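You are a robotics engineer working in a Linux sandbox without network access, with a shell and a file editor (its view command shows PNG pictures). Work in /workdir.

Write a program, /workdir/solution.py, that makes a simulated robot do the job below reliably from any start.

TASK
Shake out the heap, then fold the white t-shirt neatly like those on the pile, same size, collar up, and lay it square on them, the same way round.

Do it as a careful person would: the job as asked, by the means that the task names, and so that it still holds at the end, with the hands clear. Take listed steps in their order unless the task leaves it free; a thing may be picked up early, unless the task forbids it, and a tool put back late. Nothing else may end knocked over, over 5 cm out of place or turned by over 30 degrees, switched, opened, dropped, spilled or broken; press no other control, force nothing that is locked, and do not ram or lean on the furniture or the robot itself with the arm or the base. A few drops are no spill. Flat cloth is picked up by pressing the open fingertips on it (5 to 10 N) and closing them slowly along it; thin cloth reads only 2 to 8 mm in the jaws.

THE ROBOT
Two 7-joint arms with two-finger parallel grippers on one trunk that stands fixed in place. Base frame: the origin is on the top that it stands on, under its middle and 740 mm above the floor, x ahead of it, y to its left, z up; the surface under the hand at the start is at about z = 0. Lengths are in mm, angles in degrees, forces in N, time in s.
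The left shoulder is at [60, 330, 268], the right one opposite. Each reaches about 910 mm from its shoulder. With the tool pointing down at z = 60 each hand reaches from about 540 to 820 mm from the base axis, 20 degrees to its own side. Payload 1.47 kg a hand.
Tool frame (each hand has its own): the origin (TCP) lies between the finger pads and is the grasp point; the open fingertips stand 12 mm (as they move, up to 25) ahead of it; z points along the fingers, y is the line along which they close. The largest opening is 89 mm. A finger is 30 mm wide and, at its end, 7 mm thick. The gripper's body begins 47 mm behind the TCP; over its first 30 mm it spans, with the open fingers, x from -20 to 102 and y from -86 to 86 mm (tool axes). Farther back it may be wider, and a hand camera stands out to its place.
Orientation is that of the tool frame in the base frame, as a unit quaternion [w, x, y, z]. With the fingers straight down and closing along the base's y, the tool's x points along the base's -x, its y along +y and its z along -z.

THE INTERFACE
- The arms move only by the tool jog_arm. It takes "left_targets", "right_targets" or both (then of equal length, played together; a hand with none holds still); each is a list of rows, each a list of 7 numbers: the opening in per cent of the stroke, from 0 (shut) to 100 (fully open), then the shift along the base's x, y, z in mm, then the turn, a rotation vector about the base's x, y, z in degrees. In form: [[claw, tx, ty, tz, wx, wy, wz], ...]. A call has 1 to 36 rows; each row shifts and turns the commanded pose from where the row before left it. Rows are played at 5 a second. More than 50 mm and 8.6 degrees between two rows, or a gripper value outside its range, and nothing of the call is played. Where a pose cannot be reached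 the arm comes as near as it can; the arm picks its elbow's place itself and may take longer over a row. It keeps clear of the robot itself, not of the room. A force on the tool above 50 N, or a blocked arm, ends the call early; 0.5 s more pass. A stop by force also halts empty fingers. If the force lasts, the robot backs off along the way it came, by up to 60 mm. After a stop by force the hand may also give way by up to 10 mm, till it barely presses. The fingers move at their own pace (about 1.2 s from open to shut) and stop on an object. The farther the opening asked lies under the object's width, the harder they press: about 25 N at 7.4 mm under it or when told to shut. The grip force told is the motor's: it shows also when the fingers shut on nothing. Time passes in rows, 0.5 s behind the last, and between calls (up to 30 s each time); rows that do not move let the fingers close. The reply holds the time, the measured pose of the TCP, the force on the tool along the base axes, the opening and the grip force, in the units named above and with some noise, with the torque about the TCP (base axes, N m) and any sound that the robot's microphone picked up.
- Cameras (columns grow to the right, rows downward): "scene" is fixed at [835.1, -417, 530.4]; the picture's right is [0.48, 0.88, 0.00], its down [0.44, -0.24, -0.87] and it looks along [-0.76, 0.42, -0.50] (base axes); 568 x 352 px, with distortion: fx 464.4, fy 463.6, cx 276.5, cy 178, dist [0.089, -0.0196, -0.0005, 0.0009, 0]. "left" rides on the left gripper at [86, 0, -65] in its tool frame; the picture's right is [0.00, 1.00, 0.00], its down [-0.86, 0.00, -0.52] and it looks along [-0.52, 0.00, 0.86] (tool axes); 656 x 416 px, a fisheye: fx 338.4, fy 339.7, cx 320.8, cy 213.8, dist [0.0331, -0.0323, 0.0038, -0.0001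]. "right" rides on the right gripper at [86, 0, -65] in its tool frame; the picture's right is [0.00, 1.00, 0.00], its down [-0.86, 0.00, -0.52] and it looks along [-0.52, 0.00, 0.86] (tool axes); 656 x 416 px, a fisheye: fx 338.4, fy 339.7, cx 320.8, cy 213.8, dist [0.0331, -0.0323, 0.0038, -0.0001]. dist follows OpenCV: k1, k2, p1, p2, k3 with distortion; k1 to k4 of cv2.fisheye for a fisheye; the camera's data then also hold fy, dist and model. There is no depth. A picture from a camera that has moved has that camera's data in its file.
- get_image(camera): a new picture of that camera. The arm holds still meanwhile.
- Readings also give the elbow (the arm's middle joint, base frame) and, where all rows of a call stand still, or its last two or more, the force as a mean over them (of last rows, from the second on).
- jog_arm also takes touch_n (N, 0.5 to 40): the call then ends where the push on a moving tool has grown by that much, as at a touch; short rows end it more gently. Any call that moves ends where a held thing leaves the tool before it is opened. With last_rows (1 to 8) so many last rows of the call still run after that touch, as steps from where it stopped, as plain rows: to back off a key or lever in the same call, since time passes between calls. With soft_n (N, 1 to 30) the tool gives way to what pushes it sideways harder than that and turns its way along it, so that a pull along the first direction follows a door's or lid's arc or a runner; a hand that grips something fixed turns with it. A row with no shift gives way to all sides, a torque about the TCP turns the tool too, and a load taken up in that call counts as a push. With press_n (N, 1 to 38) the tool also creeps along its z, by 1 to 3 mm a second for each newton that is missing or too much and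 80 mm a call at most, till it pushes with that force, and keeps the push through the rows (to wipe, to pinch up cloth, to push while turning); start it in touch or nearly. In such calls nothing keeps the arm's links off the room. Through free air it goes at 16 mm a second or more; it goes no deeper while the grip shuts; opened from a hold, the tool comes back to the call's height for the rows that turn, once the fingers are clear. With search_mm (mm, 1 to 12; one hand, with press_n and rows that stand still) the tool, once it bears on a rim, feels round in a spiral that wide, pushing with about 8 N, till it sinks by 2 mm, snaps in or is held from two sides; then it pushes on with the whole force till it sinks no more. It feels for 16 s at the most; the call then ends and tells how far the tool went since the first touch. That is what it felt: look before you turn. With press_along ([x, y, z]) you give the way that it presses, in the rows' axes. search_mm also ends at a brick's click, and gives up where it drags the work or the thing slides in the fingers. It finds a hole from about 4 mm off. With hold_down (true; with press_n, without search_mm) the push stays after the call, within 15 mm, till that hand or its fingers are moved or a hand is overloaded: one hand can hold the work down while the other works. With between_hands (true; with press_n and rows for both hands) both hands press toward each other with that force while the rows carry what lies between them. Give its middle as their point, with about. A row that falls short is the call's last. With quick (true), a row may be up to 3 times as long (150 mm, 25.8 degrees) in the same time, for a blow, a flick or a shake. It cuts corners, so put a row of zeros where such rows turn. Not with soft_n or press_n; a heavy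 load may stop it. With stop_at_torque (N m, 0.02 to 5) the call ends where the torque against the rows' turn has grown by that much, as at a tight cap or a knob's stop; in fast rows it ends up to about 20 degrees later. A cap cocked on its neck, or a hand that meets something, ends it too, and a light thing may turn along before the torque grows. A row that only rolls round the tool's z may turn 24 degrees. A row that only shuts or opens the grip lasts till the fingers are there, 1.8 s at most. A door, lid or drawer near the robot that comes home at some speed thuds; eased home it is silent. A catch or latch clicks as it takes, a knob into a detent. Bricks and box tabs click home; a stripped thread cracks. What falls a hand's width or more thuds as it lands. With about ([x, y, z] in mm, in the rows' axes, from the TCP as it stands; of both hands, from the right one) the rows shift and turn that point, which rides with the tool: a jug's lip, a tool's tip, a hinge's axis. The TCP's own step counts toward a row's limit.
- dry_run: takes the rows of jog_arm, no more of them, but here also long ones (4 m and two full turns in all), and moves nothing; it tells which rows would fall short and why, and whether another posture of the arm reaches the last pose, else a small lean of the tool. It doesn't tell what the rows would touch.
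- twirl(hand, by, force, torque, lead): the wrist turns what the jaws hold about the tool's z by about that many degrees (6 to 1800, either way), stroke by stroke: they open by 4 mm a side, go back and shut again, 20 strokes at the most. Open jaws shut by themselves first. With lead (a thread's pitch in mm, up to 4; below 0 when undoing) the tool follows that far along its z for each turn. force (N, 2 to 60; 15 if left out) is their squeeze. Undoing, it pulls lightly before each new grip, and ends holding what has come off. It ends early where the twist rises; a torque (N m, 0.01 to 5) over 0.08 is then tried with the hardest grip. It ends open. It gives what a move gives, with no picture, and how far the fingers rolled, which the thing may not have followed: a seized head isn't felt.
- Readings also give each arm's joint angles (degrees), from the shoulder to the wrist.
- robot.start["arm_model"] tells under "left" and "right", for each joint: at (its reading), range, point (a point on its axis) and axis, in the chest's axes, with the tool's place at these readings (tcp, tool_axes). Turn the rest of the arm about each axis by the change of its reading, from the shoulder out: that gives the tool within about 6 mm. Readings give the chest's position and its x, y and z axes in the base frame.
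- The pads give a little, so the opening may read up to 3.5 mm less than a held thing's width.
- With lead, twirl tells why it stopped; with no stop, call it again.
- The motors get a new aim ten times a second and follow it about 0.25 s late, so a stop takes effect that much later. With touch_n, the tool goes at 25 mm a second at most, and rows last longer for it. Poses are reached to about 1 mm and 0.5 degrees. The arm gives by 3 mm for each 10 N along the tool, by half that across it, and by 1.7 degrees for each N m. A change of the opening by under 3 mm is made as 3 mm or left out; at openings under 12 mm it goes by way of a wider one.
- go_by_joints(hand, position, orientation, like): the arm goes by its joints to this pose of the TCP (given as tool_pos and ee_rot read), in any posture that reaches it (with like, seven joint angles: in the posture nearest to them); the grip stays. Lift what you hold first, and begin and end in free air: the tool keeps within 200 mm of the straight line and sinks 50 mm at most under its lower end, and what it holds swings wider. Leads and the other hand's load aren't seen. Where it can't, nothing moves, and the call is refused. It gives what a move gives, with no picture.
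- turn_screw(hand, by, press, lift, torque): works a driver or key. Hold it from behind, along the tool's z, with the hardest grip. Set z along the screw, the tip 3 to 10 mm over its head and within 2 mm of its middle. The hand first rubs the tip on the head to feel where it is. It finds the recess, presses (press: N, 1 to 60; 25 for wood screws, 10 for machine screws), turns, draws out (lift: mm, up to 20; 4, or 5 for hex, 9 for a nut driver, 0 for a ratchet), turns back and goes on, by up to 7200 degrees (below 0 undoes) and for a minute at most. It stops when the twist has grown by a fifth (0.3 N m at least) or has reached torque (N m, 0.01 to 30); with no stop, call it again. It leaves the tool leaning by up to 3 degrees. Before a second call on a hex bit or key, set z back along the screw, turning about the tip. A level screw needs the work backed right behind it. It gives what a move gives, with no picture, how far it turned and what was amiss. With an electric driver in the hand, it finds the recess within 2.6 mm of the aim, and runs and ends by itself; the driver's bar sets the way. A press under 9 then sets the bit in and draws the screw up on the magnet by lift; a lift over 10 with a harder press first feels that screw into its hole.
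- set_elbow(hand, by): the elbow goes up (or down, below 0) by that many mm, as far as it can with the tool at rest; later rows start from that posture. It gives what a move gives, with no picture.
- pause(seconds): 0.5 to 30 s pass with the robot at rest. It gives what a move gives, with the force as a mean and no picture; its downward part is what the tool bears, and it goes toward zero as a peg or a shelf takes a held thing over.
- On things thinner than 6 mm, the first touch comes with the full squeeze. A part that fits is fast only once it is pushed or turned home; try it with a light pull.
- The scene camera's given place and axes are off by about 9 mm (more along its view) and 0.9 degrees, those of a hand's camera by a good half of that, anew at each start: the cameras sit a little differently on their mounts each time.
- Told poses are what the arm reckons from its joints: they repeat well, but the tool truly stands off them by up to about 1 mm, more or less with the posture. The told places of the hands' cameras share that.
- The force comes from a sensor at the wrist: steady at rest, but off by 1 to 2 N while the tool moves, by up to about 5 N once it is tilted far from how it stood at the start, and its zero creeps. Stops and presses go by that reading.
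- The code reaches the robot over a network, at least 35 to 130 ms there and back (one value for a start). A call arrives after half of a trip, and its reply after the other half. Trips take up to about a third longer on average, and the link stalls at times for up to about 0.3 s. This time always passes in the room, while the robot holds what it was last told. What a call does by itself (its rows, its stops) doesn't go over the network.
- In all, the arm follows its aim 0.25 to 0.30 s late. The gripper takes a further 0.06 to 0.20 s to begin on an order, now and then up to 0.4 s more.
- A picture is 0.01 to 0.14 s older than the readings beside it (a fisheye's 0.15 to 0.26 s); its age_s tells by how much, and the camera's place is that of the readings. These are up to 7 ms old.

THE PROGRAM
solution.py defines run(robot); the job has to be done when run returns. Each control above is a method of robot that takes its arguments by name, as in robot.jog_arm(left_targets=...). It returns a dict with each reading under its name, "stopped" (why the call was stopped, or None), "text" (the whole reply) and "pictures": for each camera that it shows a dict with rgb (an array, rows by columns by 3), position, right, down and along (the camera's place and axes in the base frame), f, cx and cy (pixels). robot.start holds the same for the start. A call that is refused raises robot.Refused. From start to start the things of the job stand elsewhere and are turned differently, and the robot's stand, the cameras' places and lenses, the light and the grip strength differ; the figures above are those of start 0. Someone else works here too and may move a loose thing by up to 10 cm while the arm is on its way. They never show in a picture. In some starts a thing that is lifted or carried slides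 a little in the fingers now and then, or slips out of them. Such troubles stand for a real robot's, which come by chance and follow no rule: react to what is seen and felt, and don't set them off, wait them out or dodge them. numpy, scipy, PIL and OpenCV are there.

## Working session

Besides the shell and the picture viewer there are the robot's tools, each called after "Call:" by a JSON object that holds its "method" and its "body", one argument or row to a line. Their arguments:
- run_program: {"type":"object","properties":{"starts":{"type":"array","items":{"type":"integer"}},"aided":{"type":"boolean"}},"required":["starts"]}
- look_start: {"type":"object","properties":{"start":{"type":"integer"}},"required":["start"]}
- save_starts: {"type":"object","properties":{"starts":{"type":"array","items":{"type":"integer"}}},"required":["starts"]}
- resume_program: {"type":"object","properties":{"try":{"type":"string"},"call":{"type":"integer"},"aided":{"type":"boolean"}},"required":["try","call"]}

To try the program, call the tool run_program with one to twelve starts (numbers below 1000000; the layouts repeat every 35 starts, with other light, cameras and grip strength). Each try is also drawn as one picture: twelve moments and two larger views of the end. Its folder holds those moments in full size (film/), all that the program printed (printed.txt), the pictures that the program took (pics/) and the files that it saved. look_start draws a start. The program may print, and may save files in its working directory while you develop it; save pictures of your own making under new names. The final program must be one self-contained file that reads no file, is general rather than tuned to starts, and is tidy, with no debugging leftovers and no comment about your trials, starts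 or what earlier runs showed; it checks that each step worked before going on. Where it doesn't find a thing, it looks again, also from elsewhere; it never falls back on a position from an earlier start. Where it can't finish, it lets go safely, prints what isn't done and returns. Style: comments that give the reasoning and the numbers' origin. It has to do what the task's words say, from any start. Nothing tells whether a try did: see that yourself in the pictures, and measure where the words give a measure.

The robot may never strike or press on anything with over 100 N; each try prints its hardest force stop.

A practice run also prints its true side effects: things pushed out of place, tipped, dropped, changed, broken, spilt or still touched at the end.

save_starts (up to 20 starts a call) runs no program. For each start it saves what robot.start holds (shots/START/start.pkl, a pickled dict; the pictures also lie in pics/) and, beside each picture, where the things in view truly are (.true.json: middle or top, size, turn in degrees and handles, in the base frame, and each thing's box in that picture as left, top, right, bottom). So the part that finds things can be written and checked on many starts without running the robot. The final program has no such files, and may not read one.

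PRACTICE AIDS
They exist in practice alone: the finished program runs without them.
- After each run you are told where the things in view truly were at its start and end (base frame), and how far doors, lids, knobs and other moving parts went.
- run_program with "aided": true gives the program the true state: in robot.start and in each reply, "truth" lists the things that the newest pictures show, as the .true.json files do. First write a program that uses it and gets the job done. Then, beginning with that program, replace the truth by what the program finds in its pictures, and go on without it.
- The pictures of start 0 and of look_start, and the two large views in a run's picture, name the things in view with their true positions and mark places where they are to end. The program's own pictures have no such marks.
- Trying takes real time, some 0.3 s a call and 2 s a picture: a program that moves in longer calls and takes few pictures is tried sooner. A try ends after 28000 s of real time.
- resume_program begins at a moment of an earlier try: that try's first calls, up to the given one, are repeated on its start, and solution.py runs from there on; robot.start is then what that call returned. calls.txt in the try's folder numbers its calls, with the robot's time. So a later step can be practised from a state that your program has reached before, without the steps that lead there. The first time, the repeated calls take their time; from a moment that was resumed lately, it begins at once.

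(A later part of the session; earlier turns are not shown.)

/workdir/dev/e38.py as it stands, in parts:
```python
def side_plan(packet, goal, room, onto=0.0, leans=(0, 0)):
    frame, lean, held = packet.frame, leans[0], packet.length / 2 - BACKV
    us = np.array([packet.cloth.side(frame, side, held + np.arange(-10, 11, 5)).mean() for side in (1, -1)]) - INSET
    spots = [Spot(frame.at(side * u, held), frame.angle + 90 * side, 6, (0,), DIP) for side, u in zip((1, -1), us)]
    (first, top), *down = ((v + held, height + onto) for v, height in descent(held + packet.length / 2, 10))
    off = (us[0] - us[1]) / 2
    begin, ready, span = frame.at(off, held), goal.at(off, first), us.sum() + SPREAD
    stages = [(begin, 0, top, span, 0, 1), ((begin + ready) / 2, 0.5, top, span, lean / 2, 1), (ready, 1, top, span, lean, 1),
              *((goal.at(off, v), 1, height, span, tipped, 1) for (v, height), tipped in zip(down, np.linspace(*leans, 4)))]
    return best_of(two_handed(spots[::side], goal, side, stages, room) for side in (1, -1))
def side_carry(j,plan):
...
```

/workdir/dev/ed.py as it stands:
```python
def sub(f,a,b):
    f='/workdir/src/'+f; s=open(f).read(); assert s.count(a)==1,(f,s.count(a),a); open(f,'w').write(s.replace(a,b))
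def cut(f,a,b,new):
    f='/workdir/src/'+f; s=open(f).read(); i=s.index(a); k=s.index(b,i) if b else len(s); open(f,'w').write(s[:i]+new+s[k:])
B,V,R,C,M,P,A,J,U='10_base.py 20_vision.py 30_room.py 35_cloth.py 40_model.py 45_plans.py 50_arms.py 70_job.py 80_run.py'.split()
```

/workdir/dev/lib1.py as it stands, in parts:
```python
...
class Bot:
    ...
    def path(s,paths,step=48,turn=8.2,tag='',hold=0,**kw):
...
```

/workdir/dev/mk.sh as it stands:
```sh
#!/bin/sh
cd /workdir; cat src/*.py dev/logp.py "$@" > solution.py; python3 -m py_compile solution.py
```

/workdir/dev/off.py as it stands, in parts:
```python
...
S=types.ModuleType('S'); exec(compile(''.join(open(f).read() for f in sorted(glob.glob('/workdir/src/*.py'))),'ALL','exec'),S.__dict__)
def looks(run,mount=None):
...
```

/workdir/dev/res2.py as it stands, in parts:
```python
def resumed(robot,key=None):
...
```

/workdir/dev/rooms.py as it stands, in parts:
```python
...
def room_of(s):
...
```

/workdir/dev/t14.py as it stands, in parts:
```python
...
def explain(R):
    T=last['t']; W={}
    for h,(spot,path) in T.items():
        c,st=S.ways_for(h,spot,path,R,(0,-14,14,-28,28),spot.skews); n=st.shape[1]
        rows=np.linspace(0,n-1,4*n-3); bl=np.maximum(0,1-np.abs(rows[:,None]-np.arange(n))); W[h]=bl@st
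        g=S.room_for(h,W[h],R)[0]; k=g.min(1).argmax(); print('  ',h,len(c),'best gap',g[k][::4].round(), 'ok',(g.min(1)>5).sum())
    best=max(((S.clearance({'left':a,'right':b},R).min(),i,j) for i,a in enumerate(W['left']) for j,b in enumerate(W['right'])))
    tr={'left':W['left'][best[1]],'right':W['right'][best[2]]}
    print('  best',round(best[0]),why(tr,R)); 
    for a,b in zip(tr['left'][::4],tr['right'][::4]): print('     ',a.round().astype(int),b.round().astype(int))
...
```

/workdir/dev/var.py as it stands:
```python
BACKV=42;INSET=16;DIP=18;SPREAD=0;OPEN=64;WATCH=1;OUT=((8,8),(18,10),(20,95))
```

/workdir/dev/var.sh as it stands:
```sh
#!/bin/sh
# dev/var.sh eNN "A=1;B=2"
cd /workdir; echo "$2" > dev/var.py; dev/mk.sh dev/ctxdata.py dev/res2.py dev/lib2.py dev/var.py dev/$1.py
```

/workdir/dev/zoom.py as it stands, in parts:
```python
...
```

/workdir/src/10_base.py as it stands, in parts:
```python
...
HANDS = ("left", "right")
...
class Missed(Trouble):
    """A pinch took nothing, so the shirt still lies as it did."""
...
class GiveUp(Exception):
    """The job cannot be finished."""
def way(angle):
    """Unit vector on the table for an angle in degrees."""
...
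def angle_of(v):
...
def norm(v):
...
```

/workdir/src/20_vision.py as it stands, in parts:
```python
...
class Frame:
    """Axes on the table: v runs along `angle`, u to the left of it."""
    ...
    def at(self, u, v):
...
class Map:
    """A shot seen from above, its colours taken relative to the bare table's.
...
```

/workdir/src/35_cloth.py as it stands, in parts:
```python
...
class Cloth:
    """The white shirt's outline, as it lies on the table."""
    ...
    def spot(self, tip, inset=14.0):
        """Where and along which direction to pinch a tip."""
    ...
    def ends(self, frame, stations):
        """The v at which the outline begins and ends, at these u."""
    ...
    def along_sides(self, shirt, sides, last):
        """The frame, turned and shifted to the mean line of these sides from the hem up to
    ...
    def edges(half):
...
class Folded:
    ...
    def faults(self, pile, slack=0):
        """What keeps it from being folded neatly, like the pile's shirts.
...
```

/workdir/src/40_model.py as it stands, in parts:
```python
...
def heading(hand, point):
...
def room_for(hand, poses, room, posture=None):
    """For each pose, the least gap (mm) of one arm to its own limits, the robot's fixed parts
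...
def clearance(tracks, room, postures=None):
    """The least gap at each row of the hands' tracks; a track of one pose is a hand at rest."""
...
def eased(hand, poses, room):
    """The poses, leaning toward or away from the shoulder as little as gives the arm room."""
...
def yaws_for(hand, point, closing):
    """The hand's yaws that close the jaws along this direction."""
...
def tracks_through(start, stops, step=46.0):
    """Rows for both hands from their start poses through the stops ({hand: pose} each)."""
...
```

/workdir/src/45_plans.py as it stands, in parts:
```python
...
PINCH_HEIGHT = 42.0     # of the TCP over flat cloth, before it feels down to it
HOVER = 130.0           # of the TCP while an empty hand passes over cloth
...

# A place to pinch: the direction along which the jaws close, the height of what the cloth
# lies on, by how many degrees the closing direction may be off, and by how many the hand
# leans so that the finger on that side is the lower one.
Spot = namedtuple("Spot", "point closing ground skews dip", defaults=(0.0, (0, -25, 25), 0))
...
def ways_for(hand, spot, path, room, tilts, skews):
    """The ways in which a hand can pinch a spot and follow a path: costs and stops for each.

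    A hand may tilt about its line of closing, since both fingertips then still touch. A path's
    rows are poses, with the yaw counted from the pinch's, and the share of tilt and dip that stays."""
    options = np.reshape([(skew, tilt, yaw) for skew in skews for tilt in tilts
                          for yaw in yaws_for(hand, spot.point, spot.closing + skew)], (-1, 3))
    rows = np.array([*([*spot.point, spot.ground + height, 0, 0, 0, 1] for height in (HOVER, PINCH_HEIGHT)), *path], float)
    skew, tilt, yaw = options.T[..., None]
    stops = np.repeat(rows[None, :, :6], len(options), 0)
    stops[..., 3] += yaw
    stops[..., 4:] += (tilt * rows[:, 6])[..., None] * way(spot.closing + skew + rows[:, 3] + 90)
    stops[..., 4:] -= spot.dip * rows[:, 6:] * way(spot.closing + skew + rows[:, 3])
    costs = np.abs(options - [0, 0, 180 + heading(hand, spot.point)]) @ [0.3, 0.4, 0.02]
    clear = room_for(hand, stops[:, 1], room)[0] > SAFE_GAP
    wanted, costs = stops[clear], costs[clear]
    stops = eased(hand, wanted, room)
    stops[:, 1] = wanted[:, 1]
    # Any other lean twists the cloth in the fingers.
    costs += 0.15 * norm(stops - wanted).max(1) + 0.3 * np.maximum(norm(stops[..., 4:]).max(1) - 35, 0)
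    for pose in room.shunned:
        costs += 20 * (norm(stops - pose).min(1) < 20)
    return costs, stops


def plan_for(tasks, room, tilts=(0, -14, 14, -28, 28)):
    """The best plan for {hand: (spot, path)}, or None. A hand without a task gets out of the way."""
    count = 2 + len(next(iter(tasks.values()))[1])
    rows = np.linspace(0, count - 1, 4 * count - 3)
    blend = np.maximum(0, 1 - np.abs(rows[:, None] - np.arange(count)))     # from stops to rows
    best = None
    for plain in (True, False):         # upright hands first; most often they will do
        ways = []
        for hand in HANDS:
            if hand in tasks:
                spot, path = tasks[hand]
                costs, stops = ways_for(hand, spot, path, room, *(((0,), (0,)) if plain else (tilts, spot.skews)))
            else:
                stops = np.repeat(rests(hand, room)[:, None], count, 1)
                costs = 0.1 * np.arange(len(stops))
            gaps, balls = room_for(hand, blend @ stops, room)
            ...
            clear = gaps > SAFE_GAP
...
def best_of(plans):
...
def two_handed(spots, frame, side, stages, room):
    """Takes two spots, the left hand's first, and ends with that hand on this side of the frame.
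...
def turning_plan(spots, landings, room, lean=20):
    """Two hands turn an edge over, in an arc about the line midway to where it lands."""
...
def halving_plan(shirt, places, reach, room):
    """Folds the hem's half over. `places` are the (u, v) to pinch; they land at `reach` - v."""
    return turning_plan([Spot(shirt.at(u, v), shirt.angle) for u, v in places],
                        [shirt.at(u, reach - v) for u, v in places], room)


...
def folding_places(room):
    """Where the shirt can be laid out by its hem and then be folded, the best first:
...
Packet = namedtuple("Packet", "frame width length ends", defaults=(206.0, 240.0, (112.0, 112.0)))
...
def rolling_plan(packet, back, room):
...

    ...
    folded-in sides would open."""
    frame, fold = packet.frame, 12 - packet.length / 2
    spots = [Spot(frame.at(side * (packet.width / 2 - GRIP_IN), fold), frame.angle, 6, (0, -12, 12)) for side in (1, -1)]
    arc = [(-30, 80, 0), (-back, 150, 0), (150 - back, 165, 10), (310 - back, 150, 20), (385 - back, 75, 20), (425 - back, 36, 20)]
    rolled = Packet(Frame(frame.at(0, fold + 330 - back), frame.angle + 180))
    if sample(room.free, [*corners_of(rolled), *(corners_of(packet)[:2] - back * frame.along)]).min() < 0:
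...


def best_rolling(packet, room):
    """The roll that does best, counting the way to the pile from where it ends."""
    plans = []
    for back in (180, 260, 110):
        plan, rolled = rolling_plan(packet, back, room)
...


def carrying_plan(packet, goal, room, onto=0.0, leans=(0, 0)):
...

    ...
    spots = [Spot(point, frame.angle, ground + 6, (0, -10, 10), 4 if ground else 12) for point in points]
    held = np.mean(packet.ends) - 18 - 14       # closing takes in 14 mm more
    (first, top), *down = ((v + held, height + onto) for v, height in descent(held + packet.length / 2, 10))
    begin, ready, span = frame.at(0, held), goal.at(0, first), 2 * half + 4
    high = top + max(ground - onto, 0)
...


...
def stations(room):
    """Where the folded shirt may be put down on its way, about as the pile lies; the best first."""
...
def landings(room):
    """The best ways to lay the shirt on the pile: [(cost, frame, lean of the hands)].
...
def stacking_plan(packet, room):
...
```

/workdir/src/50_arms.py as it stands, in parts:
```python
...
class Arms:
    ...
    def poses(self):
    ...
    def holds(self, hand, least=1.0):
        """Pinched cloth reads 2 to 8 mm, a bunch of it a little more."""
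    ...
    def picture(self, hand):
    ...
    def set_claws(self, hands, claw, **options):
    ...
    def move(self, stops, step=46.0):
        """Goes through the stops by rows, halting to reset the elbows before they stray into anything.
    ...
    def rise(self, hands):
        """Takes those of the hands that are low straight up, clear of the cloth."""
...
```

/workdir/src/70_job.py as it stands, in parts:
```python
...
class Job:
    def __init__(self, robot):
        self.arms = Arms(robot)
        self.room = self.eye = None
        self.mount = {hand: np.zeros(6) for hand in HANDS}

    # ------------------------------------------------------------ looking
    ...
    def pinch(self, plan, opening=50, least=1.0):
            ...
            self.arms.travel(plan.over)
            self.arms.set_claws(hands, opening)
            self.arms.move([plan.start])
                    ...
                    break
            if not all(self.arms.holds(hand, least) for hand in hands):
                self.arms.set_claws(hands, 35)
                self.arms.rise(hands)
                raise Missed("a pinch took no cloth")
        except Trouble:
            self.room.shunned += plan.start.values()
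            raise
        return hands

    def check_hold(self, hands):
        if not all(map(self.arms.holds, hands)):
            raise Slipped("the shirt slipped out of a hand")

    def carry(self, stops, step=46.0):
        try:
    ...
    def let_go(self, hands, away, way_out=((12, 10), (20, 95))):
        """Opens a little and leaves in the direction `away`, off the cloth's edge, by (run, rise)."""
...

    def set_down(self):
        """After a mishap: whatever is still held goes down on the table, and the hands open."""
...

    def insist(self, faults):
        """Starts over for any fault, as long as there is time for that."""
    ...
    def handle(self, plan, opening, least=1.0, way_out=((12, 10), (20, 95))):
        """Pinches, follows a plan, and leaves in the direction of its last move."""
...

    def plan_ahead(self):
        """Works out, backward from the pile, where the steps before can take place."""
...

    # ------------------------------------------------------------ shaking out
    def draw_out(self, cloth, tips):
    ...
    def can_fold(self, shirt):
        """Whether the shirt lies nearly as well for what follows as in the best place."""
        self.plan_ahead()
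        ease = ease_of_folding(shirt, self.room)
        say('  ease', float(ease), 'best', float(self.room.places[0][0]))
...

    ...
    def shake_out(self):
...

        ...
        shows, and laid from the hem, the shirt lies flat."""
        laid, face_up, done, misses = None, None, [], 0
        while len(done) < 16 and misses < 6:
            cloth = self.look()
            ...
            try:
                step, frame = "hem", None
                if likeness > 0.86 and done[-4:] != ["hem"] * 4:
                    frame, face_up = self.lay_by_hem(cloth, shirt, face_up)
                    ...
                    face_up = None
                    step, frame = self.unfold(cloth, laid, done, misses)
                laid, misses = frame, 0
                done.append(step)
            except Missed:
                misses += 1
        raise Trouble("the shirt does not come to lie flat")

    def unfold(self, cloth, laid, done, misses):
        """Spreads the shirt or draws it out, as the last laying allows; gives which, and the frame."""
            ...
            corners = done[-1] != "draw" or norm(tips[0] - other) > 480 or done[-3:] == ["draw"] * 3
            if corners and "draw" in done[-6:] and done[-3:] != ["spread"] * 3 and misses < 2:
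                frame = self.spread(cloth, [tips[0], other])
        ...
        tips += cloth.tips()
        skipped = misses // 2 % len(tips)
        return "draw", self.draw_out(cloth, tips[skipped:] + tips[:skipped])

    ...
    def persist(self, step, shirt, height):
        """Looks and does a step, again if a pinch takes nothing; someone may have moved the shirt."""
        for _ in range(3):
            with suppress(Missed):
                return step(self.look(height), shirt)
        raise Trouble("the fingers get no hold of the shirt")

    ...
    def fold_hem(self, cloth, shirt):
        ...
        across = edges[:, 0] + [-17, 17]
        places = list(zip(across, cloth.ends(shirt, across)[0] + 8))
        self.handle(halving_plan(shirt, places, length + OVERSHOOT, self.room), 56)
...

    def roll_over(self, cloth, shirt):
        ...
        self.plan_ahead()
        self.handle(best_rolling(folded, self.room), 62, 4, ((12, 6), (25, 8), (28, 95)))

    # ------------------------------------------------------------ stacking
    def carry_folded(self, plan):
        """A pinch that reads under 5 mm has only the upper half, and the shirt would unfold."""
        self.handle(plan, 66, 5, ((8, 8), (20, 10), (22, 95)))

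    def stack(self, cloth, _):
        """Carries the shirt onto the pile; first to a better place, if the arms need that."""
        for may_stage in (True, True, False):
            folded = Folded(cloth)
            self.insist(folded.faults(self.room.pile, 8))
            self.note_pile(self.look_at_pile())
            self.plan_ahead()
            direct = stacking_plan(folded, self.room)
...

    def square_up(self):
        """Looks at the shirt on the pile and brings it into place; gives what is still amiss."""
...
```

View /workdir/out/a.png

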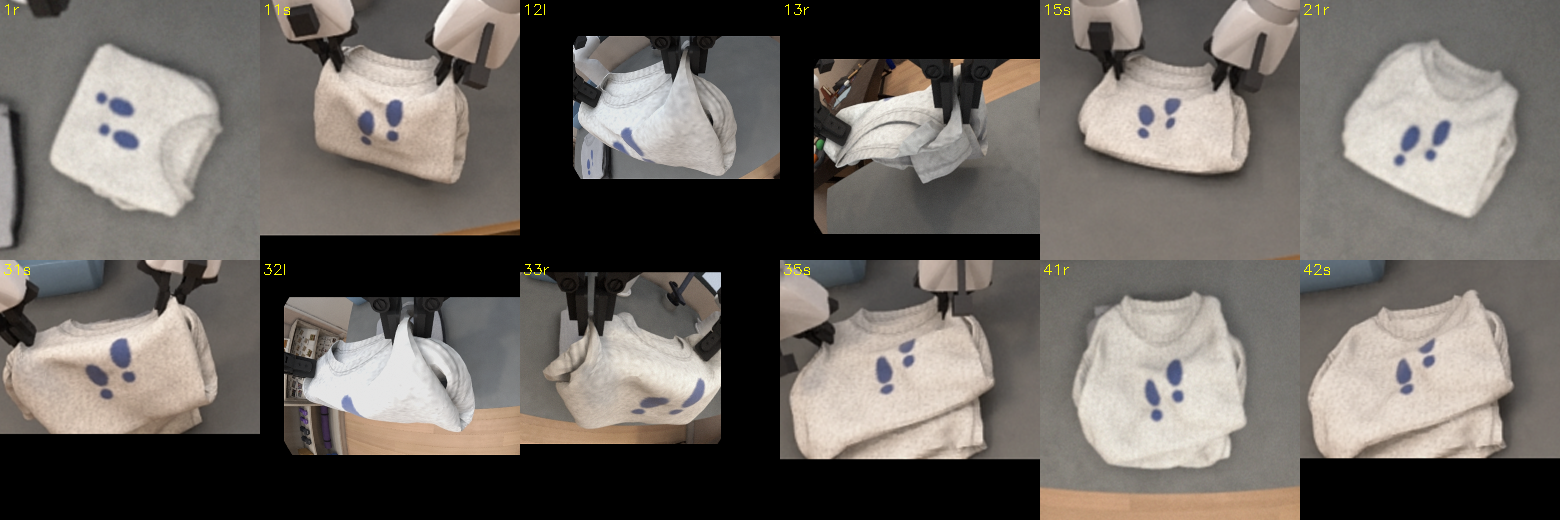

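```bash
cd /workdir; for r in 042 043 047 048 049; do grep -n "pic right\|packet\|pic left" runs/${r}_start11/log.txt | cut -c1-150 | sed "s/^/$r /"; done; python3 dev/zoom.py 042 043@10 047@2,15,25
```

```text
042 3:2 t=294 pic right own [272,-203,18] [353,-230,20] [398,-139,9] [325,-157,12] neck [303,-231,2] top 43.0
042 4:packet [332,-116] 252.09 200.0 234.0 242.23 [210,244]
042 30:18 t=329 pic right own [235,51,17] [328,214,3] [352,173,23] [276,104,7] neck [245,161,4] top 43.0
042 31:packet [332,101] 511.15 230.0 228.0 239.36 [243,241]
042 58:36 t=364 pic right own [347,-523,45] [339,-331,43] [377,-391,47] [346,-462,42] neck [288,-410,43] top 83.0
043 3:2 t=294 pic right own [272,-203,18] [353,-230,20] [398,-139,9] [325,-157,12] neck [303,-231,2] top 43.0
043 4:packet [332,-117] 251.89 199.0 232.0 241.34 [210,244] widths [196,197,197,199,203,197,209,199,168]
043 26:16 t=328 pic right own [315,-88,2] [403,-145,4] [385,-199,13] [340,-127,13] neck [373,-62,2] top 41.0
043 27:packet [321,-166] 424.84 213.0 255.0 263.76 [228,266] widths [200,202,206,213,214,220,218,209,188]
043 56:35 t=366 pic right own [384,-303,24] [460,-238,4] [451,-351,46] [444,-523,3] neck [307,-422,43] top 85.0
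047 3:2 t=294 pic right own [272,-203,18] [353,-230,20] [398,-139,9] [325,-157,12] neck [303,-231,2] top 43.0
047 4:packet [332,-117] 252.43 200.0 233.0 242.27 [210,244] widths [198,196,197,200,203,197,209,196,171]
047 18:15 t=320 pic right own [348,27,17] [436,2,25] [472,84,10] [398,66,15] neck [379,-12,2] top 43.0
047 19:packet [408,104] 256.0 201.0 244.0 252.89 [206,255] widths [197,195,197,201,202,204,199,204,175]
047 53:31 t=352 pic right own [377,120,11] [451,97,23] [423,-21,11] [349,9,12] neck [408,106,27] top 47.0
047 54:packet [363,33] 68.9 219.0 226.0 233.95 [221,236] widths [209,220,220,220,219,214,211,199,125]
048 2:1 t=320 pic right own [348,27,17] [436,2,25] [472,84,10] [398,66,15] neck [379,-12,2] top 43.0
048 3:packet [408,105] 255.51 199.0 244.0 252.92 [206,255] widths [196,194,195,199,202,204,199,203,176]
048 31:17 t=352 pic right own [365,119,11] [440,101,18] [433,-16,15] [355,-6,6] neck [388,76,34] top 54.0
048 32:packet [366,25] 78.36 218.0 229.0 239.93 [224,241] widths [210,217,222,222,218,218,210,195,181]
048 34:19 t=354 pic right own [365,119,11] [440,101,18] [433,-16,15] [355,-6,6] neck [388,76,34] top 54.0
049 2:1 t=320 pic right own [348,27,17] [436,2,25] [472,84,10] [398,66,15] neck [379,-12,2] top 43.0
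049 3:packet [408,105] 255.4 200.0 244.0 252.69 [206,254] widths [197,193,196,199,203,204,200,202,174]
049 21:8 t=332 pic left own [350,26,17] [435,-2,20] [472,84,10] [398,65,13] neck [379,-12,2] top 33.0
049 22:9 t=332 pic right own [350,26,17] [435,-2,20] [472,84,10] [398,65,13] neck [379,-12,2] top 33.0
049 24:11 t=335 pic left own [352,26,24] [441,2,39] [469,67,10] [395,50,12] neck [382,2,15] top 39.0
049 25:12 t=335 pic right own [352,26,24] [441,2,39] [469,67,10] [395,50,12] neck [382,2,15] top 39.0
049 28:15 t=337 pic left own [300,-95,234] [389,-126,245] [397,-134,137] [335,-112,162] neck [329,-127,224] top 249.0
049 29:16 t=337 pic right own [300,-95,234] [389,-126,245] [398,-130,136] [335,-110,162] neck [329,-127,224] top 249.0
049 37:24 t=353 pic right own [370,134,20] [453,127,13] [439,17,20] [354,34,5] neck [393,98,31] top 51.0
049 38:packet [368,45] 76.52 223.0 228.0 229.42 [232,231] widths [203,213,221,225,226,227,218,191,191]
049 40:26 t=355 pic right own [370,134,20] [453,127,13] [439,17,20] [354,34,5] neck [393,98,31] top 51.0
```

View /workdir/out/a.png

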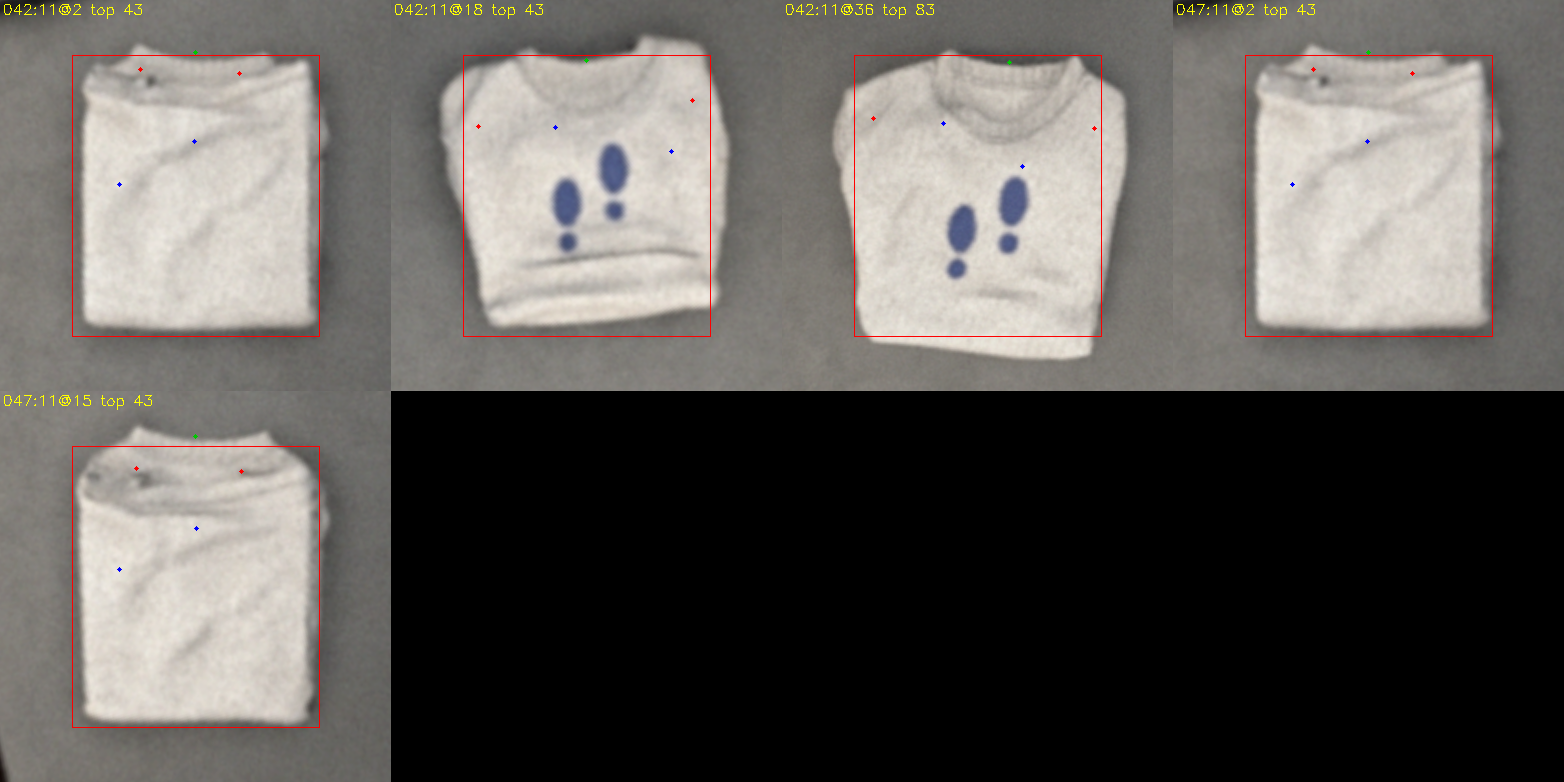

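```bash
cd /workdir; export OMP_NUM_THREADS=1 OPENBLAS_NUM_THREADS=1; python3 - <<'EOF'
import sys; sys.path.insert(0,'dev')
from ed import *
cut(P,'''    options = np.reshape([(skew, tilt, yaw)''','''    clear = room_for(hand, stops[:, 1], room)''','''    options = np.reshape([(skew, *tilt, yaw) for skew in skews for tilt in tilts
                          for yaw in yaws_for(hand, spot.point, spot.closing + skew)], (-1, 4))
    rows = np.array([*([*spot.point, spot.ground + height, 0, 0, 0, 1] for height in (HOVER, PINCH_HEIGHT)), *path], float)
    skew, first, later, yaw = options.T[..., None]
    tilt, closing = np.where(np.arange(len(rows)) < 2, first, later), spot.closing + skew + rows[:, 3]
    stops = np.repeat(rows[None, :, :6], len(options), 0)
    stops[..., 3] += yaw
    stops[..., 4:] += rows[:, 6:] * (tilt[..., None] * way(closing + 90) - spot.dip * way(closing))
    costs = np.abs(options - [0, 0, 0, 180 + heading(hand, spot.point)]) @ [0.3, 0, 0.4, 0.02]
    costs += np.maximum(np.abs(first[:, 0]) - 14, 0)        # more tilted, only a corner of each finger takes cloth
''')
sub(P,'def plan_for(tasks, room, tilts=(0, -14, 14, -28, 28)):','def plan_for(tasks, room):')
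sub(P,"*(((0,), (0,)) if plain else (tilts, spot.skews)))","*((TILTS[:1], (0,)) if plain else (TILTS, spot.skews)))")
sub(P,'''
# A place to pinch''','''# The tilts that a hand may have while it pinches, and afterwards.
TILTS = [(0, 0), *((side * first, side * later) for side in (1, -1) for first, later in ((14, 14), (14, 28), (28, 28)))]

# A place to pinch''')
sub(P,'''    return turning_plan([Spot(shirt.at(u, v), shirt.angle) for u, v in places],
                        [shirt.at(u, reach - v) for u, v in places], room)''','''    return turning_plan([Spot(shirt.at(u, v), shirt.angle + 180, 0, (0, -20, 20), 6) for u, v in places],
                        [shirt.at(u + 4 * np.sign(u), reach - v) for u, v in places], room)''')
sub(P,'''"""Folds the hem's half over. `places` are the (u, v) to pinch; they land at `reach` - v."""''','''"""Folds the hem's half over. `places` are the (u, v) to pinch; they land at `reach` - v, and a
    little farther apart, so that the hem does not sag."""''')
sub(P,"frame, fold = packet.frame, 12 - packet.length / 2","frame, fold = packet.frame, 13 - packet.length / 2")
sub(P,"fold), frame.angle, 6, (0, -12, 12)) for side","fold), frame.angle + 180, 6, (0, -12, 12), 10) for side")
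sub(P,"(310 - back, 150, 20), (385 - back, 75, 20), (425 - back, 36, 20)]","(340 - back, 150, 25), (420 - back, 75, 25), (465 - back, 36, 25)]")
sub(P,"fold + 330 - back","fold + 370 - back")
sub(P,"for back in (180, 260, 110):","for back in (210, 290, 140):")
sub(J,"best_rolling(folded, self.room), 62, 4,","best_rolling(folded, self.room), 50, 4,")
EOF
sed -i 's/(0,-14,14,-28,28)/S.TILTS/' dev/t14.py
cat > dev/t16.py <<'EOF'
import sys; sys.path.insert(0,'/workdir/dev')
from t14 import *
R=room_of(11); R.stations=S.stations(R); R.landings=S.landings(R); sh=S.Frame([458,208],252)
p=S.halving_plan(sh,[(80,8),(-80,8)],497,R); print(p.worth,p.start)
pk=S.Packet(S.Frame([321,-149],247.4),205,225); p=S.best_rolling(pk,R); print(p.worth,p.start,p.stops[-1])
pk=S.Packet(S.Frame([325,-130],69.5),212,221,(104,108)); p=S.stacking_plan(pk,R); print(p.worth,p.start,p.stops[-1])
EOF
python3 dev/t16.py; cat out/l0.txt out/l1.txt | grep -v tight | sort -n | tail -16 | cut -c1-200; dev/var.sh e37 "KEY='017:11';SHIRT0=([440,200],252);FIRST=2;PATIENCE=0"
```

```text
19 0 D X S H240 H240 f20 f13 f7 R3 C3 OK | sim 273 cpu 65 seats 10 trips 45 worst 5
20 0 D X S H250 H250 f6 f16 f5 R2 C1 OK | sim 278 cpu 61 seats 7 trips 50 worst -6
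21 0 D X S H260 H260 f12 f18 f6 R7 C7 OK | sim 268 cpu 60 seats 6 trips 47 worst 2
22 0 D X S H270 f3 f18 f-2 R12 C13 OK | sim 233 cpu 32 seats 6 trips 39 worst 4
23 0 D X S H250 H290 f21 f14 f-3 R-3 C-3 OK | sim 268 cpu 69 seats 8 trips 46 worst -5
24 0 D X S H250 H240 f18 f13 f7 R1 C1 OK | sim 272 cpu 57 seats 8 trips 46 worst 5
25 0 D X S H120 H270 f16 f18 f0 R-6 C-7 OK | sim 253 cpu 57 seats 5 trips 45 worst 5
26 0 D X S H280 H90 f14 f8 f5 R6 C6 OK | sim 259 cpu 54 seats 5 trips 45 worst 3
27 0 D X S H230 f4 f6 f6 R-29 C-29 C-2 OK | sim 268 cpu 80 seats 6 trips 53 worst -2
28 0 D X S H20 H20 f2 f-1 f-7 R-6 C12 OK | sim 279 cpu 84 seats 2 trips 55 worst -7
29 0 D X S H280 H250 f8 f16 f6 R11 C9 OK | sim 261 cpu 61 seats 6 trips 44 worst -6
30 0 D X S H230 f7 f5 f6 R-23 C-23 C0 OK | sim 272 cpu 62 seats 6 trips 55 worst -3
31 0 D X S H240 H240 f10 f12 f7 R3 C3 OK | sim 271 cpu 64 seats 9 trips 46 worst 5
32 0 D X S H80 f17 f5 f5 R3 C5 OK | sim 235 cpu 53 seats 7 trips 40 worst 3
33 0 D X S H240 H240 f10 f13 f7 R0 C0 OK | sim 266 cpu 70 seats 7 trips 46 worst 5
34 0 D X S H290 f16 f9 f0 R5 C7 OK | sim 227 cpu 57 seats 3 trips 39 worst -11Traceback (most recent call last):
  File "/workdir/dev/t16.py", line 4, in <module>
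    p=S.halving_plan(sh,[(80,8),(-80,8)],497,R); print(p.worth,p.start)
                                                       ^^^^^^^
AttributeError: 'NoneType' object has no attribute 'worth'
```

```bash
cd /workdir; export OMP_NUM_THREADS=1 OPENBLAS_NUM_THREADS=1; cat > dev/t16.py <<'EOF'
import sys; sys.path.insert(0,'/workdir/dev')
from t14 import *
R=room_of(11); R.stations=S.stations(R); R.landings=S.landings(R)
l=looks('/workdir/runs/051_start11')[0]; c=S.Cloth(S.Map(l['shot'],10,R.table),R); sh,edges=c.along_sides(S.Frame([440,200],252),(1,-1),430); print(sh.origin,sh.angle)
across=edges[:,0]+[-17,17]; places=list(zip(across,c.ends(sh,across)[0]+8)); print(places)
p=S.halving_plan(sh,places,497,R); print(p and (p.worth,p.start)); explain(R)
pk=S.Packet(S.Frame([321,-149],247.4),205,225); p=S.best_rolling(pk,R); print(p.worth,p.start,p.stops[-1])
pk=S.Packet(S.Frame([325,-130],69.5),212,221,(104,108)); p=S.stacking_plan(pk,R); print(p.worth,p.start,p.stops[-1])
EOF
python3 dev/t16.py
```

```text
[454.38104317 215.2991279 ] 251.10341139727433
[(np.float64(81.0), np.float64(2.0)), (np.float64(-78.0), np.float64(6.0))]
(np.float64(-25.06474191064948), {'left': array([530.3677971 , 187.17417052,  42.        , 161.1034114 ,
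       -15.18863153,  -1.14257263]), 'right': array([378.64171448, 234.88366488,  42.        , 321.1034114 ,
         7.12842719, -13.46051729])})
   right 12 best gap [ 38.  18.  30.  90. 135.  64.  -8.] ok 0
   left 19 best gap [147.  59.  69. 166. 174. 125.  47.] ok 14
  best -14 ['-14 pair:cam-g140@1/25', '-11 r:pile:fin+@24/25', '-3 r:limit@24/25[374, -281, 48, 181, 15, 12]']
      [379 235 130 141   7 -13] [530 187 130 181  14  -6]
      [379 235  42 141   7 -13] [530 187  42 181  14  -6]
      [374 221  82 141  12 -20] [526 173  82 181  14  -6]
      [346 143 179 141  18 -22] [499  94 181 181  14  -6]
      [298   6 227 141  20 -17] [452 -47 230 181  16   0]
      [ 250 -131  154  141   23   -9] [ 406 -187  156  181   19    8]
      [ 218 -223   48  141   28  -15] [ 374 -281   48  181   15   12]
-14.427129173860038 {'right': array([437.24864795, -89.61353816,  48.        , 157.4       ,
       -16.76789627,  -3.85196765]), 'left': array([281.22612126, -24.66762863,  48.        , 157.4       ,
        -3.84295323,  -9.23210217])} {'right': array([ 369.99696649, -251.17532616,   36.        ,  157.4       ,
         -1.34555526,   20.70688987]), 'left': array([ 213.97443979, -186.22941663,   36.        ,  157.4       ,
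         10.90926816,   -3.4009232 ])}
-10.197265087078176 {'left': array([438.94581697, -76.51775252,  48.        , 149.5       ,
       -18.1532686 ,  -3.23401284]), 'right': array([272.69068213, -18.62794217,  48.        , 159.5       ,
         8.91092207, -16.14296961])} {'left': array([ 327.36345223, -337.41005037,   81.        ,  263.14338755,
          4.10896074,  -18.09294535]), 'right': array([ 341.31489366, -516.86856168,   81.        ,  273.14338755,
          6.21642877,   17.95685349])}
```

Call:
{"method": "resume_program", "body": {
  "try": "038_start11",
  "call": 127,
  "aided": true
}}

```text
start 11: the program ran to its end; ended at 343 s after 26 calls; force stops 0; side effects: shirt is still touched; picture: runs/054_start11/film.png
truly, at the start (base frame, mm): white t-shirt middle [386.0, -70.0, 36.0], its own corners (two of the hem, then the upper outer ends) [[399.0, -139.0, 2.0], [369.0, -94.0, 2.0], [384.0, 38.0, 1.0], [463.0, -97.0, 11.0]], the middle of its top edge [393.0, -32.0, 40.0], 16% lying open; folded grey t-shirt middle [406.0, -427.0, 31.0], turned 95.0 degrees; folded black t-shirt middle [404.0, -422.0, 10.0], turned 92.0 degrees
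truly, at the end (base frame, mm): white t-shirt middle [341.0, -127.0, 16.0], its own corners (two of the hem, then the upper outer ends) [[330.0, -38.0, 21.0], [436.0, -51.0, 8.0], [409.0, -137.0, 20.0], [361.0, -79.0, 21.0]], the middle of its top edge [390.0, -17.0, 2.0], 26% lying open; folded black t-shirt middle [404.0, -422.0, 10.0], turned 92.0 degrees; folded grey t-shirt middle [406.0, -427.0, 31.0], turned 95.0 degrees
CRASH Trouble('an arm would touch something')
```

```bash
cd /workdir; cut -c1-200 runs/054_start11/log.txt | grep -v "go_by_joints\|let_go\|hold_eye" | head -70; python3 dev/zoom.py 054
```

```text
ctx 017:11
2 t=262 pic right own [421,203,6] [488,198,13] [403,-145,12] [324,-159,21] neck [308,-244,2] top 40.0
strip [192,201,202,202,204,204,204,200,200] neck 5.8 len 486.47
  pinch -25.57 ('l', [529, 187, 42, 161, -15, -1]) ('r', [379, 235, 42, 321, 7, -13])
6 [10] t=271 pinch<handle L[529,186,130,161,-15,-1] w49.5 F[0,0,0] e2 R[379,235,130,321,7,-13] w49.5 F[0,0,0] e3 
7 [12] t=272 pinch<handle L[528,186,42,161,-16,-1] w49.5 F[0,0,0] e3 R[378,234,42,321,7,-14] w49.5 F[0,0,0] e4 
8 [21] t=274 pinch<handle L[530,188,28,161,-15,-1] w50.4 F[-4,2,8] e4 R[379,237,28,321,7,-13] w50.1 F[1,0,5] e5 
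9 [29] t=275 pinch<handle L[530,186,29,161,-15,-1] w2.1 F[0,0,6] e4 R[379,236,29,321,7,-13] w2.1 F[-1,-1,7] e5 
10 [71] t=281 carry<handle L[373,-279,44,161,16,-30] w2.1 F[-1,0,0] e62 R[218,-224,42,321,5,-17] w1.5 F[0,0,0] e30 
17 t=292 pic right own [277,-216,4] [349,-278,7] [401,-156,9] [328,-174,8] neck [306,-250,2] top 38.0
  folded [333,-136] 250.86 207.0 226.0 ends [125,113] out 12.85 fill 0.93 ink 0  widths [206,206,207,207,208,206,206,202,194]
  pinch -9.34 ('l', [447, -70, 48, 161, -3, -9]) ('r', [285, -14, 48, 161, 10, -14])
20 [169] t=328 pinch<handle L[447,-70,135,161,-3,-9] w44.7 F[-1,1,0] e2 R[285,-14,136,161,10,-14] w44.4 F[1,0,0] e3 
21 [172] t=329 pinch<handle L[447,-70,48,161,-3,-9] w44.7 F[-1,0,0] e1 R[285,-13,48,161,10,-14] w44.4 F[1,0,0] e1 
22 [182] t=331 pinch<handle L[448,-71,29,161,-3,-9] w45.3 F[-1,1,3] e1 R[286,-11,31,160,10,-14] w45.3 F[0,0,5] e1 
23 [193] t=333 pinch<handle L[448,-71,28,161,-3,-10] w45.3 F[-1,1,7] e1 R[286,-11,30,160,10,-14] w45.6 F[2,1,6] e1 
24 [204] t=335 pinch<handle L[449,-73,33,161,-3,-10] w8.7 F[-1,-1,9] e1 R[286,-10,31,161,10,-14] w6.3 F[1,1,8] e1 
25 [264] t=340 carry<handle L[389,-234,37,161,8,10] w8.4 F[0,3,11] e2 R[227,-180,35,161,14,-11] w5.7 F[1,2,7] e18 
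Traceback (most recent call last):
  File "solution.py", line 1999, in run
    try: f(robot)
         ~^^^^^^^
  File "solution.py", line 2019, in run
    shirt=j.persist(step,shirt,height)
  File "solution.py", line 1808, in persist
    return step(self.look(height), shirt)
  File "solution.py", line 1861, in roll_over
    self.handle(best_rolling(folded, self.room), 50, 4, ((12, 6), (25, 8), (28, 95)))
    ~~~~~~~~~~~^^^^^^^^^^^^^^^^^^^^^^^^^^^^^^^^^^^^^^^^^^^^^^^^^^^^^^^^^^^^^^^^^^^^^^
  File "solution.py", line 1694, in handle
    self.arms.move([{hand: eased(hand, poses[hand] + [*(run * way(away)), rise, 0, 0, 0], self.room)
    ~~~~~~~~~~~~~~^^^^^^^^^^^^^^^^^^^^^^^^^^^^^^^^^^^^^^^^^^^^^^^^^^^^^^^^^^^^^^^^^^^^^^^^^^^^^^^^^^
  File "solution.py", line 1385, in move
    raise Trouble("an arm would touch something")
<run_path>.Trouble: an arm would touch something
```

View /workdir/out/a.png

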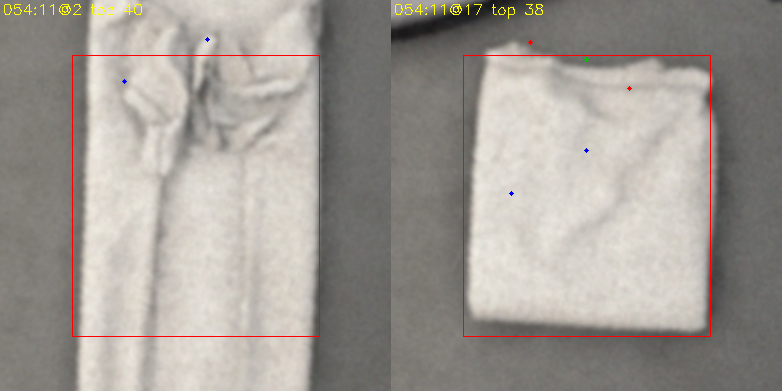

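```bash
cd /workdir; tail -4 runs/054_start11/calls.txt; python3 - <<'EOF'
import sys; sys.path.insert(0,'dev')
from ed import *
cut(J,'''        self.arms.move([{hand: eased(hand, poses[hand] + [*(run * way(away))''','    def set_down','''        for share in (1, 0.6, 0):       # less far, if something is in the way
            stops = [{hand: eased(hand, poses[hand] + [*(share * run * way(away)), rise, 0, 0, 0], self.room)
                      for hand in hands} for run, rise in way_out]
            gaps = clearance(tracks_through(poses, stops), self.room)
            if gaps.min() > min(gaps[0], 0) - 8:
                break
        self.arms.move(stops)

''')
sub(P,"(465 - back, 36, 25)","(465 - back, 41, 25)")
sub(J,"cloth.ends(shirt, across)[0] + 8","cloth.ends(shirt, across)[0] + 11")
EOF
cat > dev/e39.py <<'EOF'
@guarded
def run(robot):
    j,key=resumed(robot,'017:11'); j.let_go(HANDS,251,((12, 6), (25, 8), (28, 95)))
    j.persist(j.stack,None,16)
    print(j.square_up()); j.arms.picture('scene')
EOF
dev/var.sh e39 "PATIENCE=0"
```

```text
150 333.1 s jog_arm
151 334.7 s jog_arm
152 340.4 s jog_arm
153 343.2 s jog_arm
```

Call:
{"method": "resume_program", "body": {
  "try": "054_start11",
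  "call": 153,
  "aided": true
}}

```text
start 11: the program ran to its end; ended at 429 s after 25 calls; force stops 0; side effects: none; picture: runs/055_start11/film.png
truly, at the start (base frame, mm): white t-shirt middle [386.0, -70.0, 36.0], its own corners (two of the hem, then the upper outer ends) [[399.0, -139.0, 2.0], [369.0, -94.0, 2.0], [384.0, 38.0, 1.0], [463.0, -97.0, 11.0]], the middle of its top edge [393.0, -32.0, 40.0], 16% lying open; folded grey t-shirt middle [406.0, -427.0, 31.0], turned 95.0 degrees; folded black t-shirt middle [404.0, -422.0, 10.0], turned 92.0 degrees
truly, at the end (base frame, mm): white t-shirt middle [424.0, -426.0, 58.0], its own corners (two of the hem, then the upper outer ends) [[335.0, -459.0, 56.0], [322.0, -357.0, 49.0], [429.0, -346.0, 55.0], [389.0, -426.0, 55.0]], the middle of its top edge [319.0, -420.0, 45.0], 27% lying open; folded grey t-shirt middle [406.0, -427.0, 31.0], turned 95.0 degrees
[]
```

```bash
cd /workdir; cut -c1-200 runs/055_start11/log.txt | grep -v "go_by_joints\|let_go\|hold_eye" | head -70; python3 dev/zoom.py 055
```

```text
ctx 017:11
6 t=355 pic right own [330,-38,21] [436,-51,8] [409,-138,20] [360,-79,22] neck [390,-18,2] top 44.0
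  folded [339,-118] 70.02 209.0 235.0 ends [104,117] out 7.3 fill 0.9 ink 333 [-1,-15] widths [195,199,203,205,213,210,214,213,182]
8 t=358 pic right own [330,-38,21] [436,-51,8] [409,-138,20] [360,-79,22] neck [390,-18,2] top 44.0
stack -3.1 -3.1
  pinch -3.1 ('l', [454, -55, 48, 150, -18, -3]) ('r', [287, -8, 48, 160, 9, -16])
11 [338] t=396 pinch<handle L[454,-54,136,150,-18,-3] w58.8 F[-1,0,0] e0 R[287,-8,136,160,9,-16] w58.8 F[0,0,0] e1 
12 [341] t=397 pinch<handle L[454,-56,49,150,-18,-3] w58.8 F[0,0,0] e2 R[287,-8,48,160,9,-16] w58.8 F[0,0,0] e1 
13 [354] t=399 pinch<handle L[454,-55,31,150,-18,-3] w59.7 F[-3,3,7] e3 R[287,-7,31,160,9,-16] w59.1 F[0,0,4] e2 
14 [404] t=405 pinch<handle L[453,-58,31,150,-18,-4] w6.3 F[-2,-1,7] e3 R[288,-8,34,160,9,-16] w6.9 F[0,-1,7] e2 
15 [434] t=409 carry<handle L[520,-185,283,212,-5,-18] w3.9 F[-1,0,0] e7 R[400,-309,284,222,12,-1] w5.7 F[0,0,0] e193 
17 [482] t=415 carry<handle L[322,-340,79,261,10,-16] w3.9 F[0,0,2] e46 R[339,-520,80,271,7,17] w5.7 F[2,1,4] e14 
24 t=428 pic right own [335,-459,56] [322,-357,49] [429,-346,55] [389,-426,55] neck [319,-420,45] top 81.0
  under 0
  folded [421,-423] 178.42 215.0 217.0 ends [108,118] out 16.57 fill 0.88 ink 351 [4,-2] widths [196,207,211,215,217,219,215,209,197]
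  off [12,7,-12,13] turn -7.12 [1,-13]
25 t=428 pic scene own [335,-459,56] [322,-357,49] [429,-346,55] [389,-426,55] neck [319,-420,45] top 81.0
```

View /workdir/out/a.png

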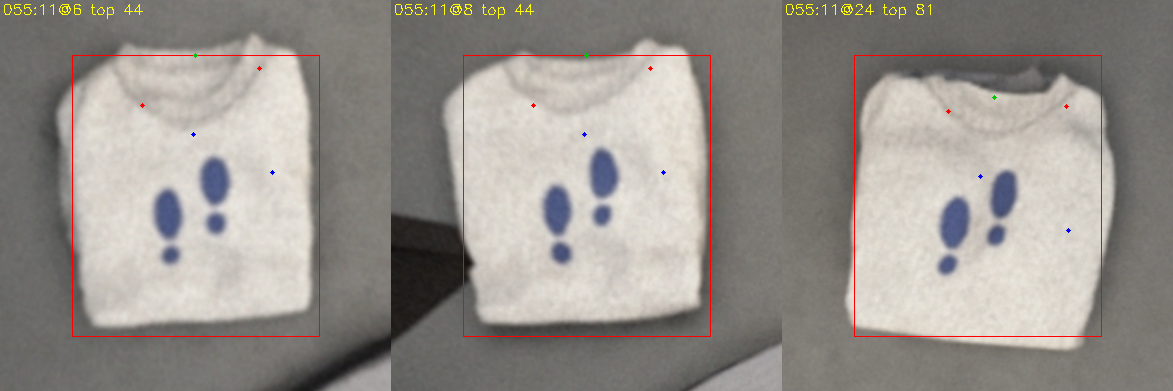

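```bash
cd /workdir; export OMP_NUM_THREADS=1 OPENBLAS_NUM_THREADS=1; python3 - <<'EOF'
import sys; sys.path.insert(0,'dev')
from ed import *
sub(P,"held = np.mean(packet.ends) - 18 - 14       # closing takes in 14 mm more","held = np.mean(packet.ends) - 18 - 8        # closing takes in 8 mm more")
sub(P,'''    return best_of(two_handed(spots[::side], goal, side, stages, room) for side in (1, -1))''','''    askew = Frame(goal.origin, goal.angle + angle_of(points[0] - points[1]) - frame.angle - 90)    # as the corners are
    return best_of(two_handed(spots[::side], askew, side, stages, room) for side in (1, -1))''')
sub(P,"begin, ready, span = frame.at(0, held), goal.at(0, first), 2 * half + 4","begin, ready, span = frame.at(0, held), goal.at(0, first), norm(points[0] - points[1]) + 2")
sub(J,'''        except Trouble:
            self.room.shunned += plan.start.values()
            raise
        return hands''','''        except Trouble:
            self.room.shunned += plan.start.values()
            raise
        if not all(self.arms.holds(hand, least) for hand in hands):
            self.misses += 1
            self.arms.set_claws(hands, 35)
            self.arms.rise(hands)
            raise Missed("a pinch took no cloth")
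        self.misses = 0
        return hands''')
sub(J,'''            if not all(self.arms.holds(hand, least) for hand in hands):
                self.arms.set_claws(hands, 35)
                self.arms.rise(hands)
                raise Missed("a pinch took no cloth")
''','')
sub(J,"self.arms.set_claws(hands, opening)","self.arms.set_claws(hands, min(opening + 12 * self.misses, 90))")
sub(J,"        self.room = self.eye = None\n","        self.room = self.eye = None\n        self.misses = 0         # pinches in a row that took nothing; the next takes more\n")
sub(J,"laid, face_up, done, misses = None, None, [], 0\n        while len(done) < 16 and misses < 6:","laid, face_up, done, self.misses = None, None, [], 0\n        while len(done) < 16 and self.misses < 6:")
sub(J,'''            try:
                step, frame = "hem", None''','''            with suppress(Missed):
                step, frame = "hem", None''')
sub(J,'''self.unfold(cloth, laid, done, misses)
                laid, misses = frame, 0
                done.append(step)
            except Missed:
                misses += 1
''','''self.unfold(cloth, laid, done)
                laid = frame
                done.append(step)
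''')
sub(J,"def unfold(self, cloth, laid, done, misses):","def unfold(self, cloth, laid, done):")
sub(J,'["spread"] * 3 and misses < 2','["spread"] * 3 and self.misses < 2')
sub(J,"skipped = misses // 2","skipped = self.misses // 2")
sub(J,'''done[-4:] != ["hem"] * 4:''','''done[-4:] != ["hem"] * 4 and self.misses < 3:''')
cut(J,'    def plan_ahead(','    # ------------------------------------------------------------ shaking out','''    def plan_ahead(self, folding=False):
        """Works out, backward from the pile, where the steps before can take place."""
        room = self.room
        if not room.landings:
            room.stations = stations(room)
            room.landings = landings(room)
        if folding and room.landings and not room.places:
            room.places = folding_places(room)
        if not room.landings or folding and not room.places:
            raise GiveUp("there is no room to fold the shirt and take it to the pile")

''')
sub(J,"        self.plan_ahead()\n        ease","        self.plan_ahead(folding=True)\n        ease")
sub(J,"        self.plan_ahead()\n        task","        self.plan_ahead(folding=True)\n        task")
cut(J,'    def carry_folded(','    def stack(','''    def carry_folded(self, plan):
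        """A pinch that reads under 5.3 mm has only the upper half, and the shirt would unfold.
        On their way out, the inner fingers stroke the pinches' pleats flat."""
        self.handle(plan, 66, 5.3, ((30, 1), (42, 8), (45, 95)))

''')
sub(J,'''            self.insist(folded.faults(self.room.pile, 8))
''','''            self.insist(folded.faults(self.room.pile, 8))
            folded.ends -= 7 * self.misses      # the hem lies hidden, farther in
''')
sub(J,'''    def stack(self, cloth, _):''','''    def stack(self, cloth, _):''')
EOF
grep -n "misses" src/70_job.py; echo "PATIENCE=330" > dev/var.py; dev/mk.sh dev/var.py; python3 dev/t5.py 11:0 | cut -c1-200; cp -r src old/src_056
```

```text
11:        self.misses = 0         # pinches in a row that took nothing; the next takes more
127:            self.arms.set_claws(hands, min(opening + 12 * self.misses, 90))
142:            self.misses += 1
146:        self.misses = 0
309:        laid, face_up, done, self.misses = None, None, [], 0
310:        while len(done) < 16 and self.misses < 6:
320:                if likeness > 0.86 and done[-4:] != ["hem"] * 4 and self.misses < 3:
338:            if corners and "draw" in done[-6:] and done[-3:] != ["spread"] * 3 and self.misses < 2:
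343:        skipped = self.misses // 2 % len(tips)
417:            folded.ends -= 7 * self.misses      # the hem lies hidden, farther in
11 0 D X S H260 H250 f6 f10 f7 R7 C7 OK | sim 272 cpu 74 seats 7 trips 47 worst -6
```

```bash
cd /workdir; ls runs | tail -3; tail -3 solution.py; grep -c "" solution.py; cat dev/var.py; python3 -m py_compile solution.py && echo ok
```

```text
053_start11
054_start11
055_start11
    say('surveyed', P.frame.origin, P.frame.angle, float(P.width), float(P.length), *(['err', P.frame.origin - G['centre'][:2], float(wrap(P.frame.angle - G['yaw'] - 90))] if G else []), 'walls', [(round(float(angle_of(o))), round(d)) for o, d in R.walls])
Job.survey = _survey2
PATIENCE=330
1994
PATIENCE=330
ok
```

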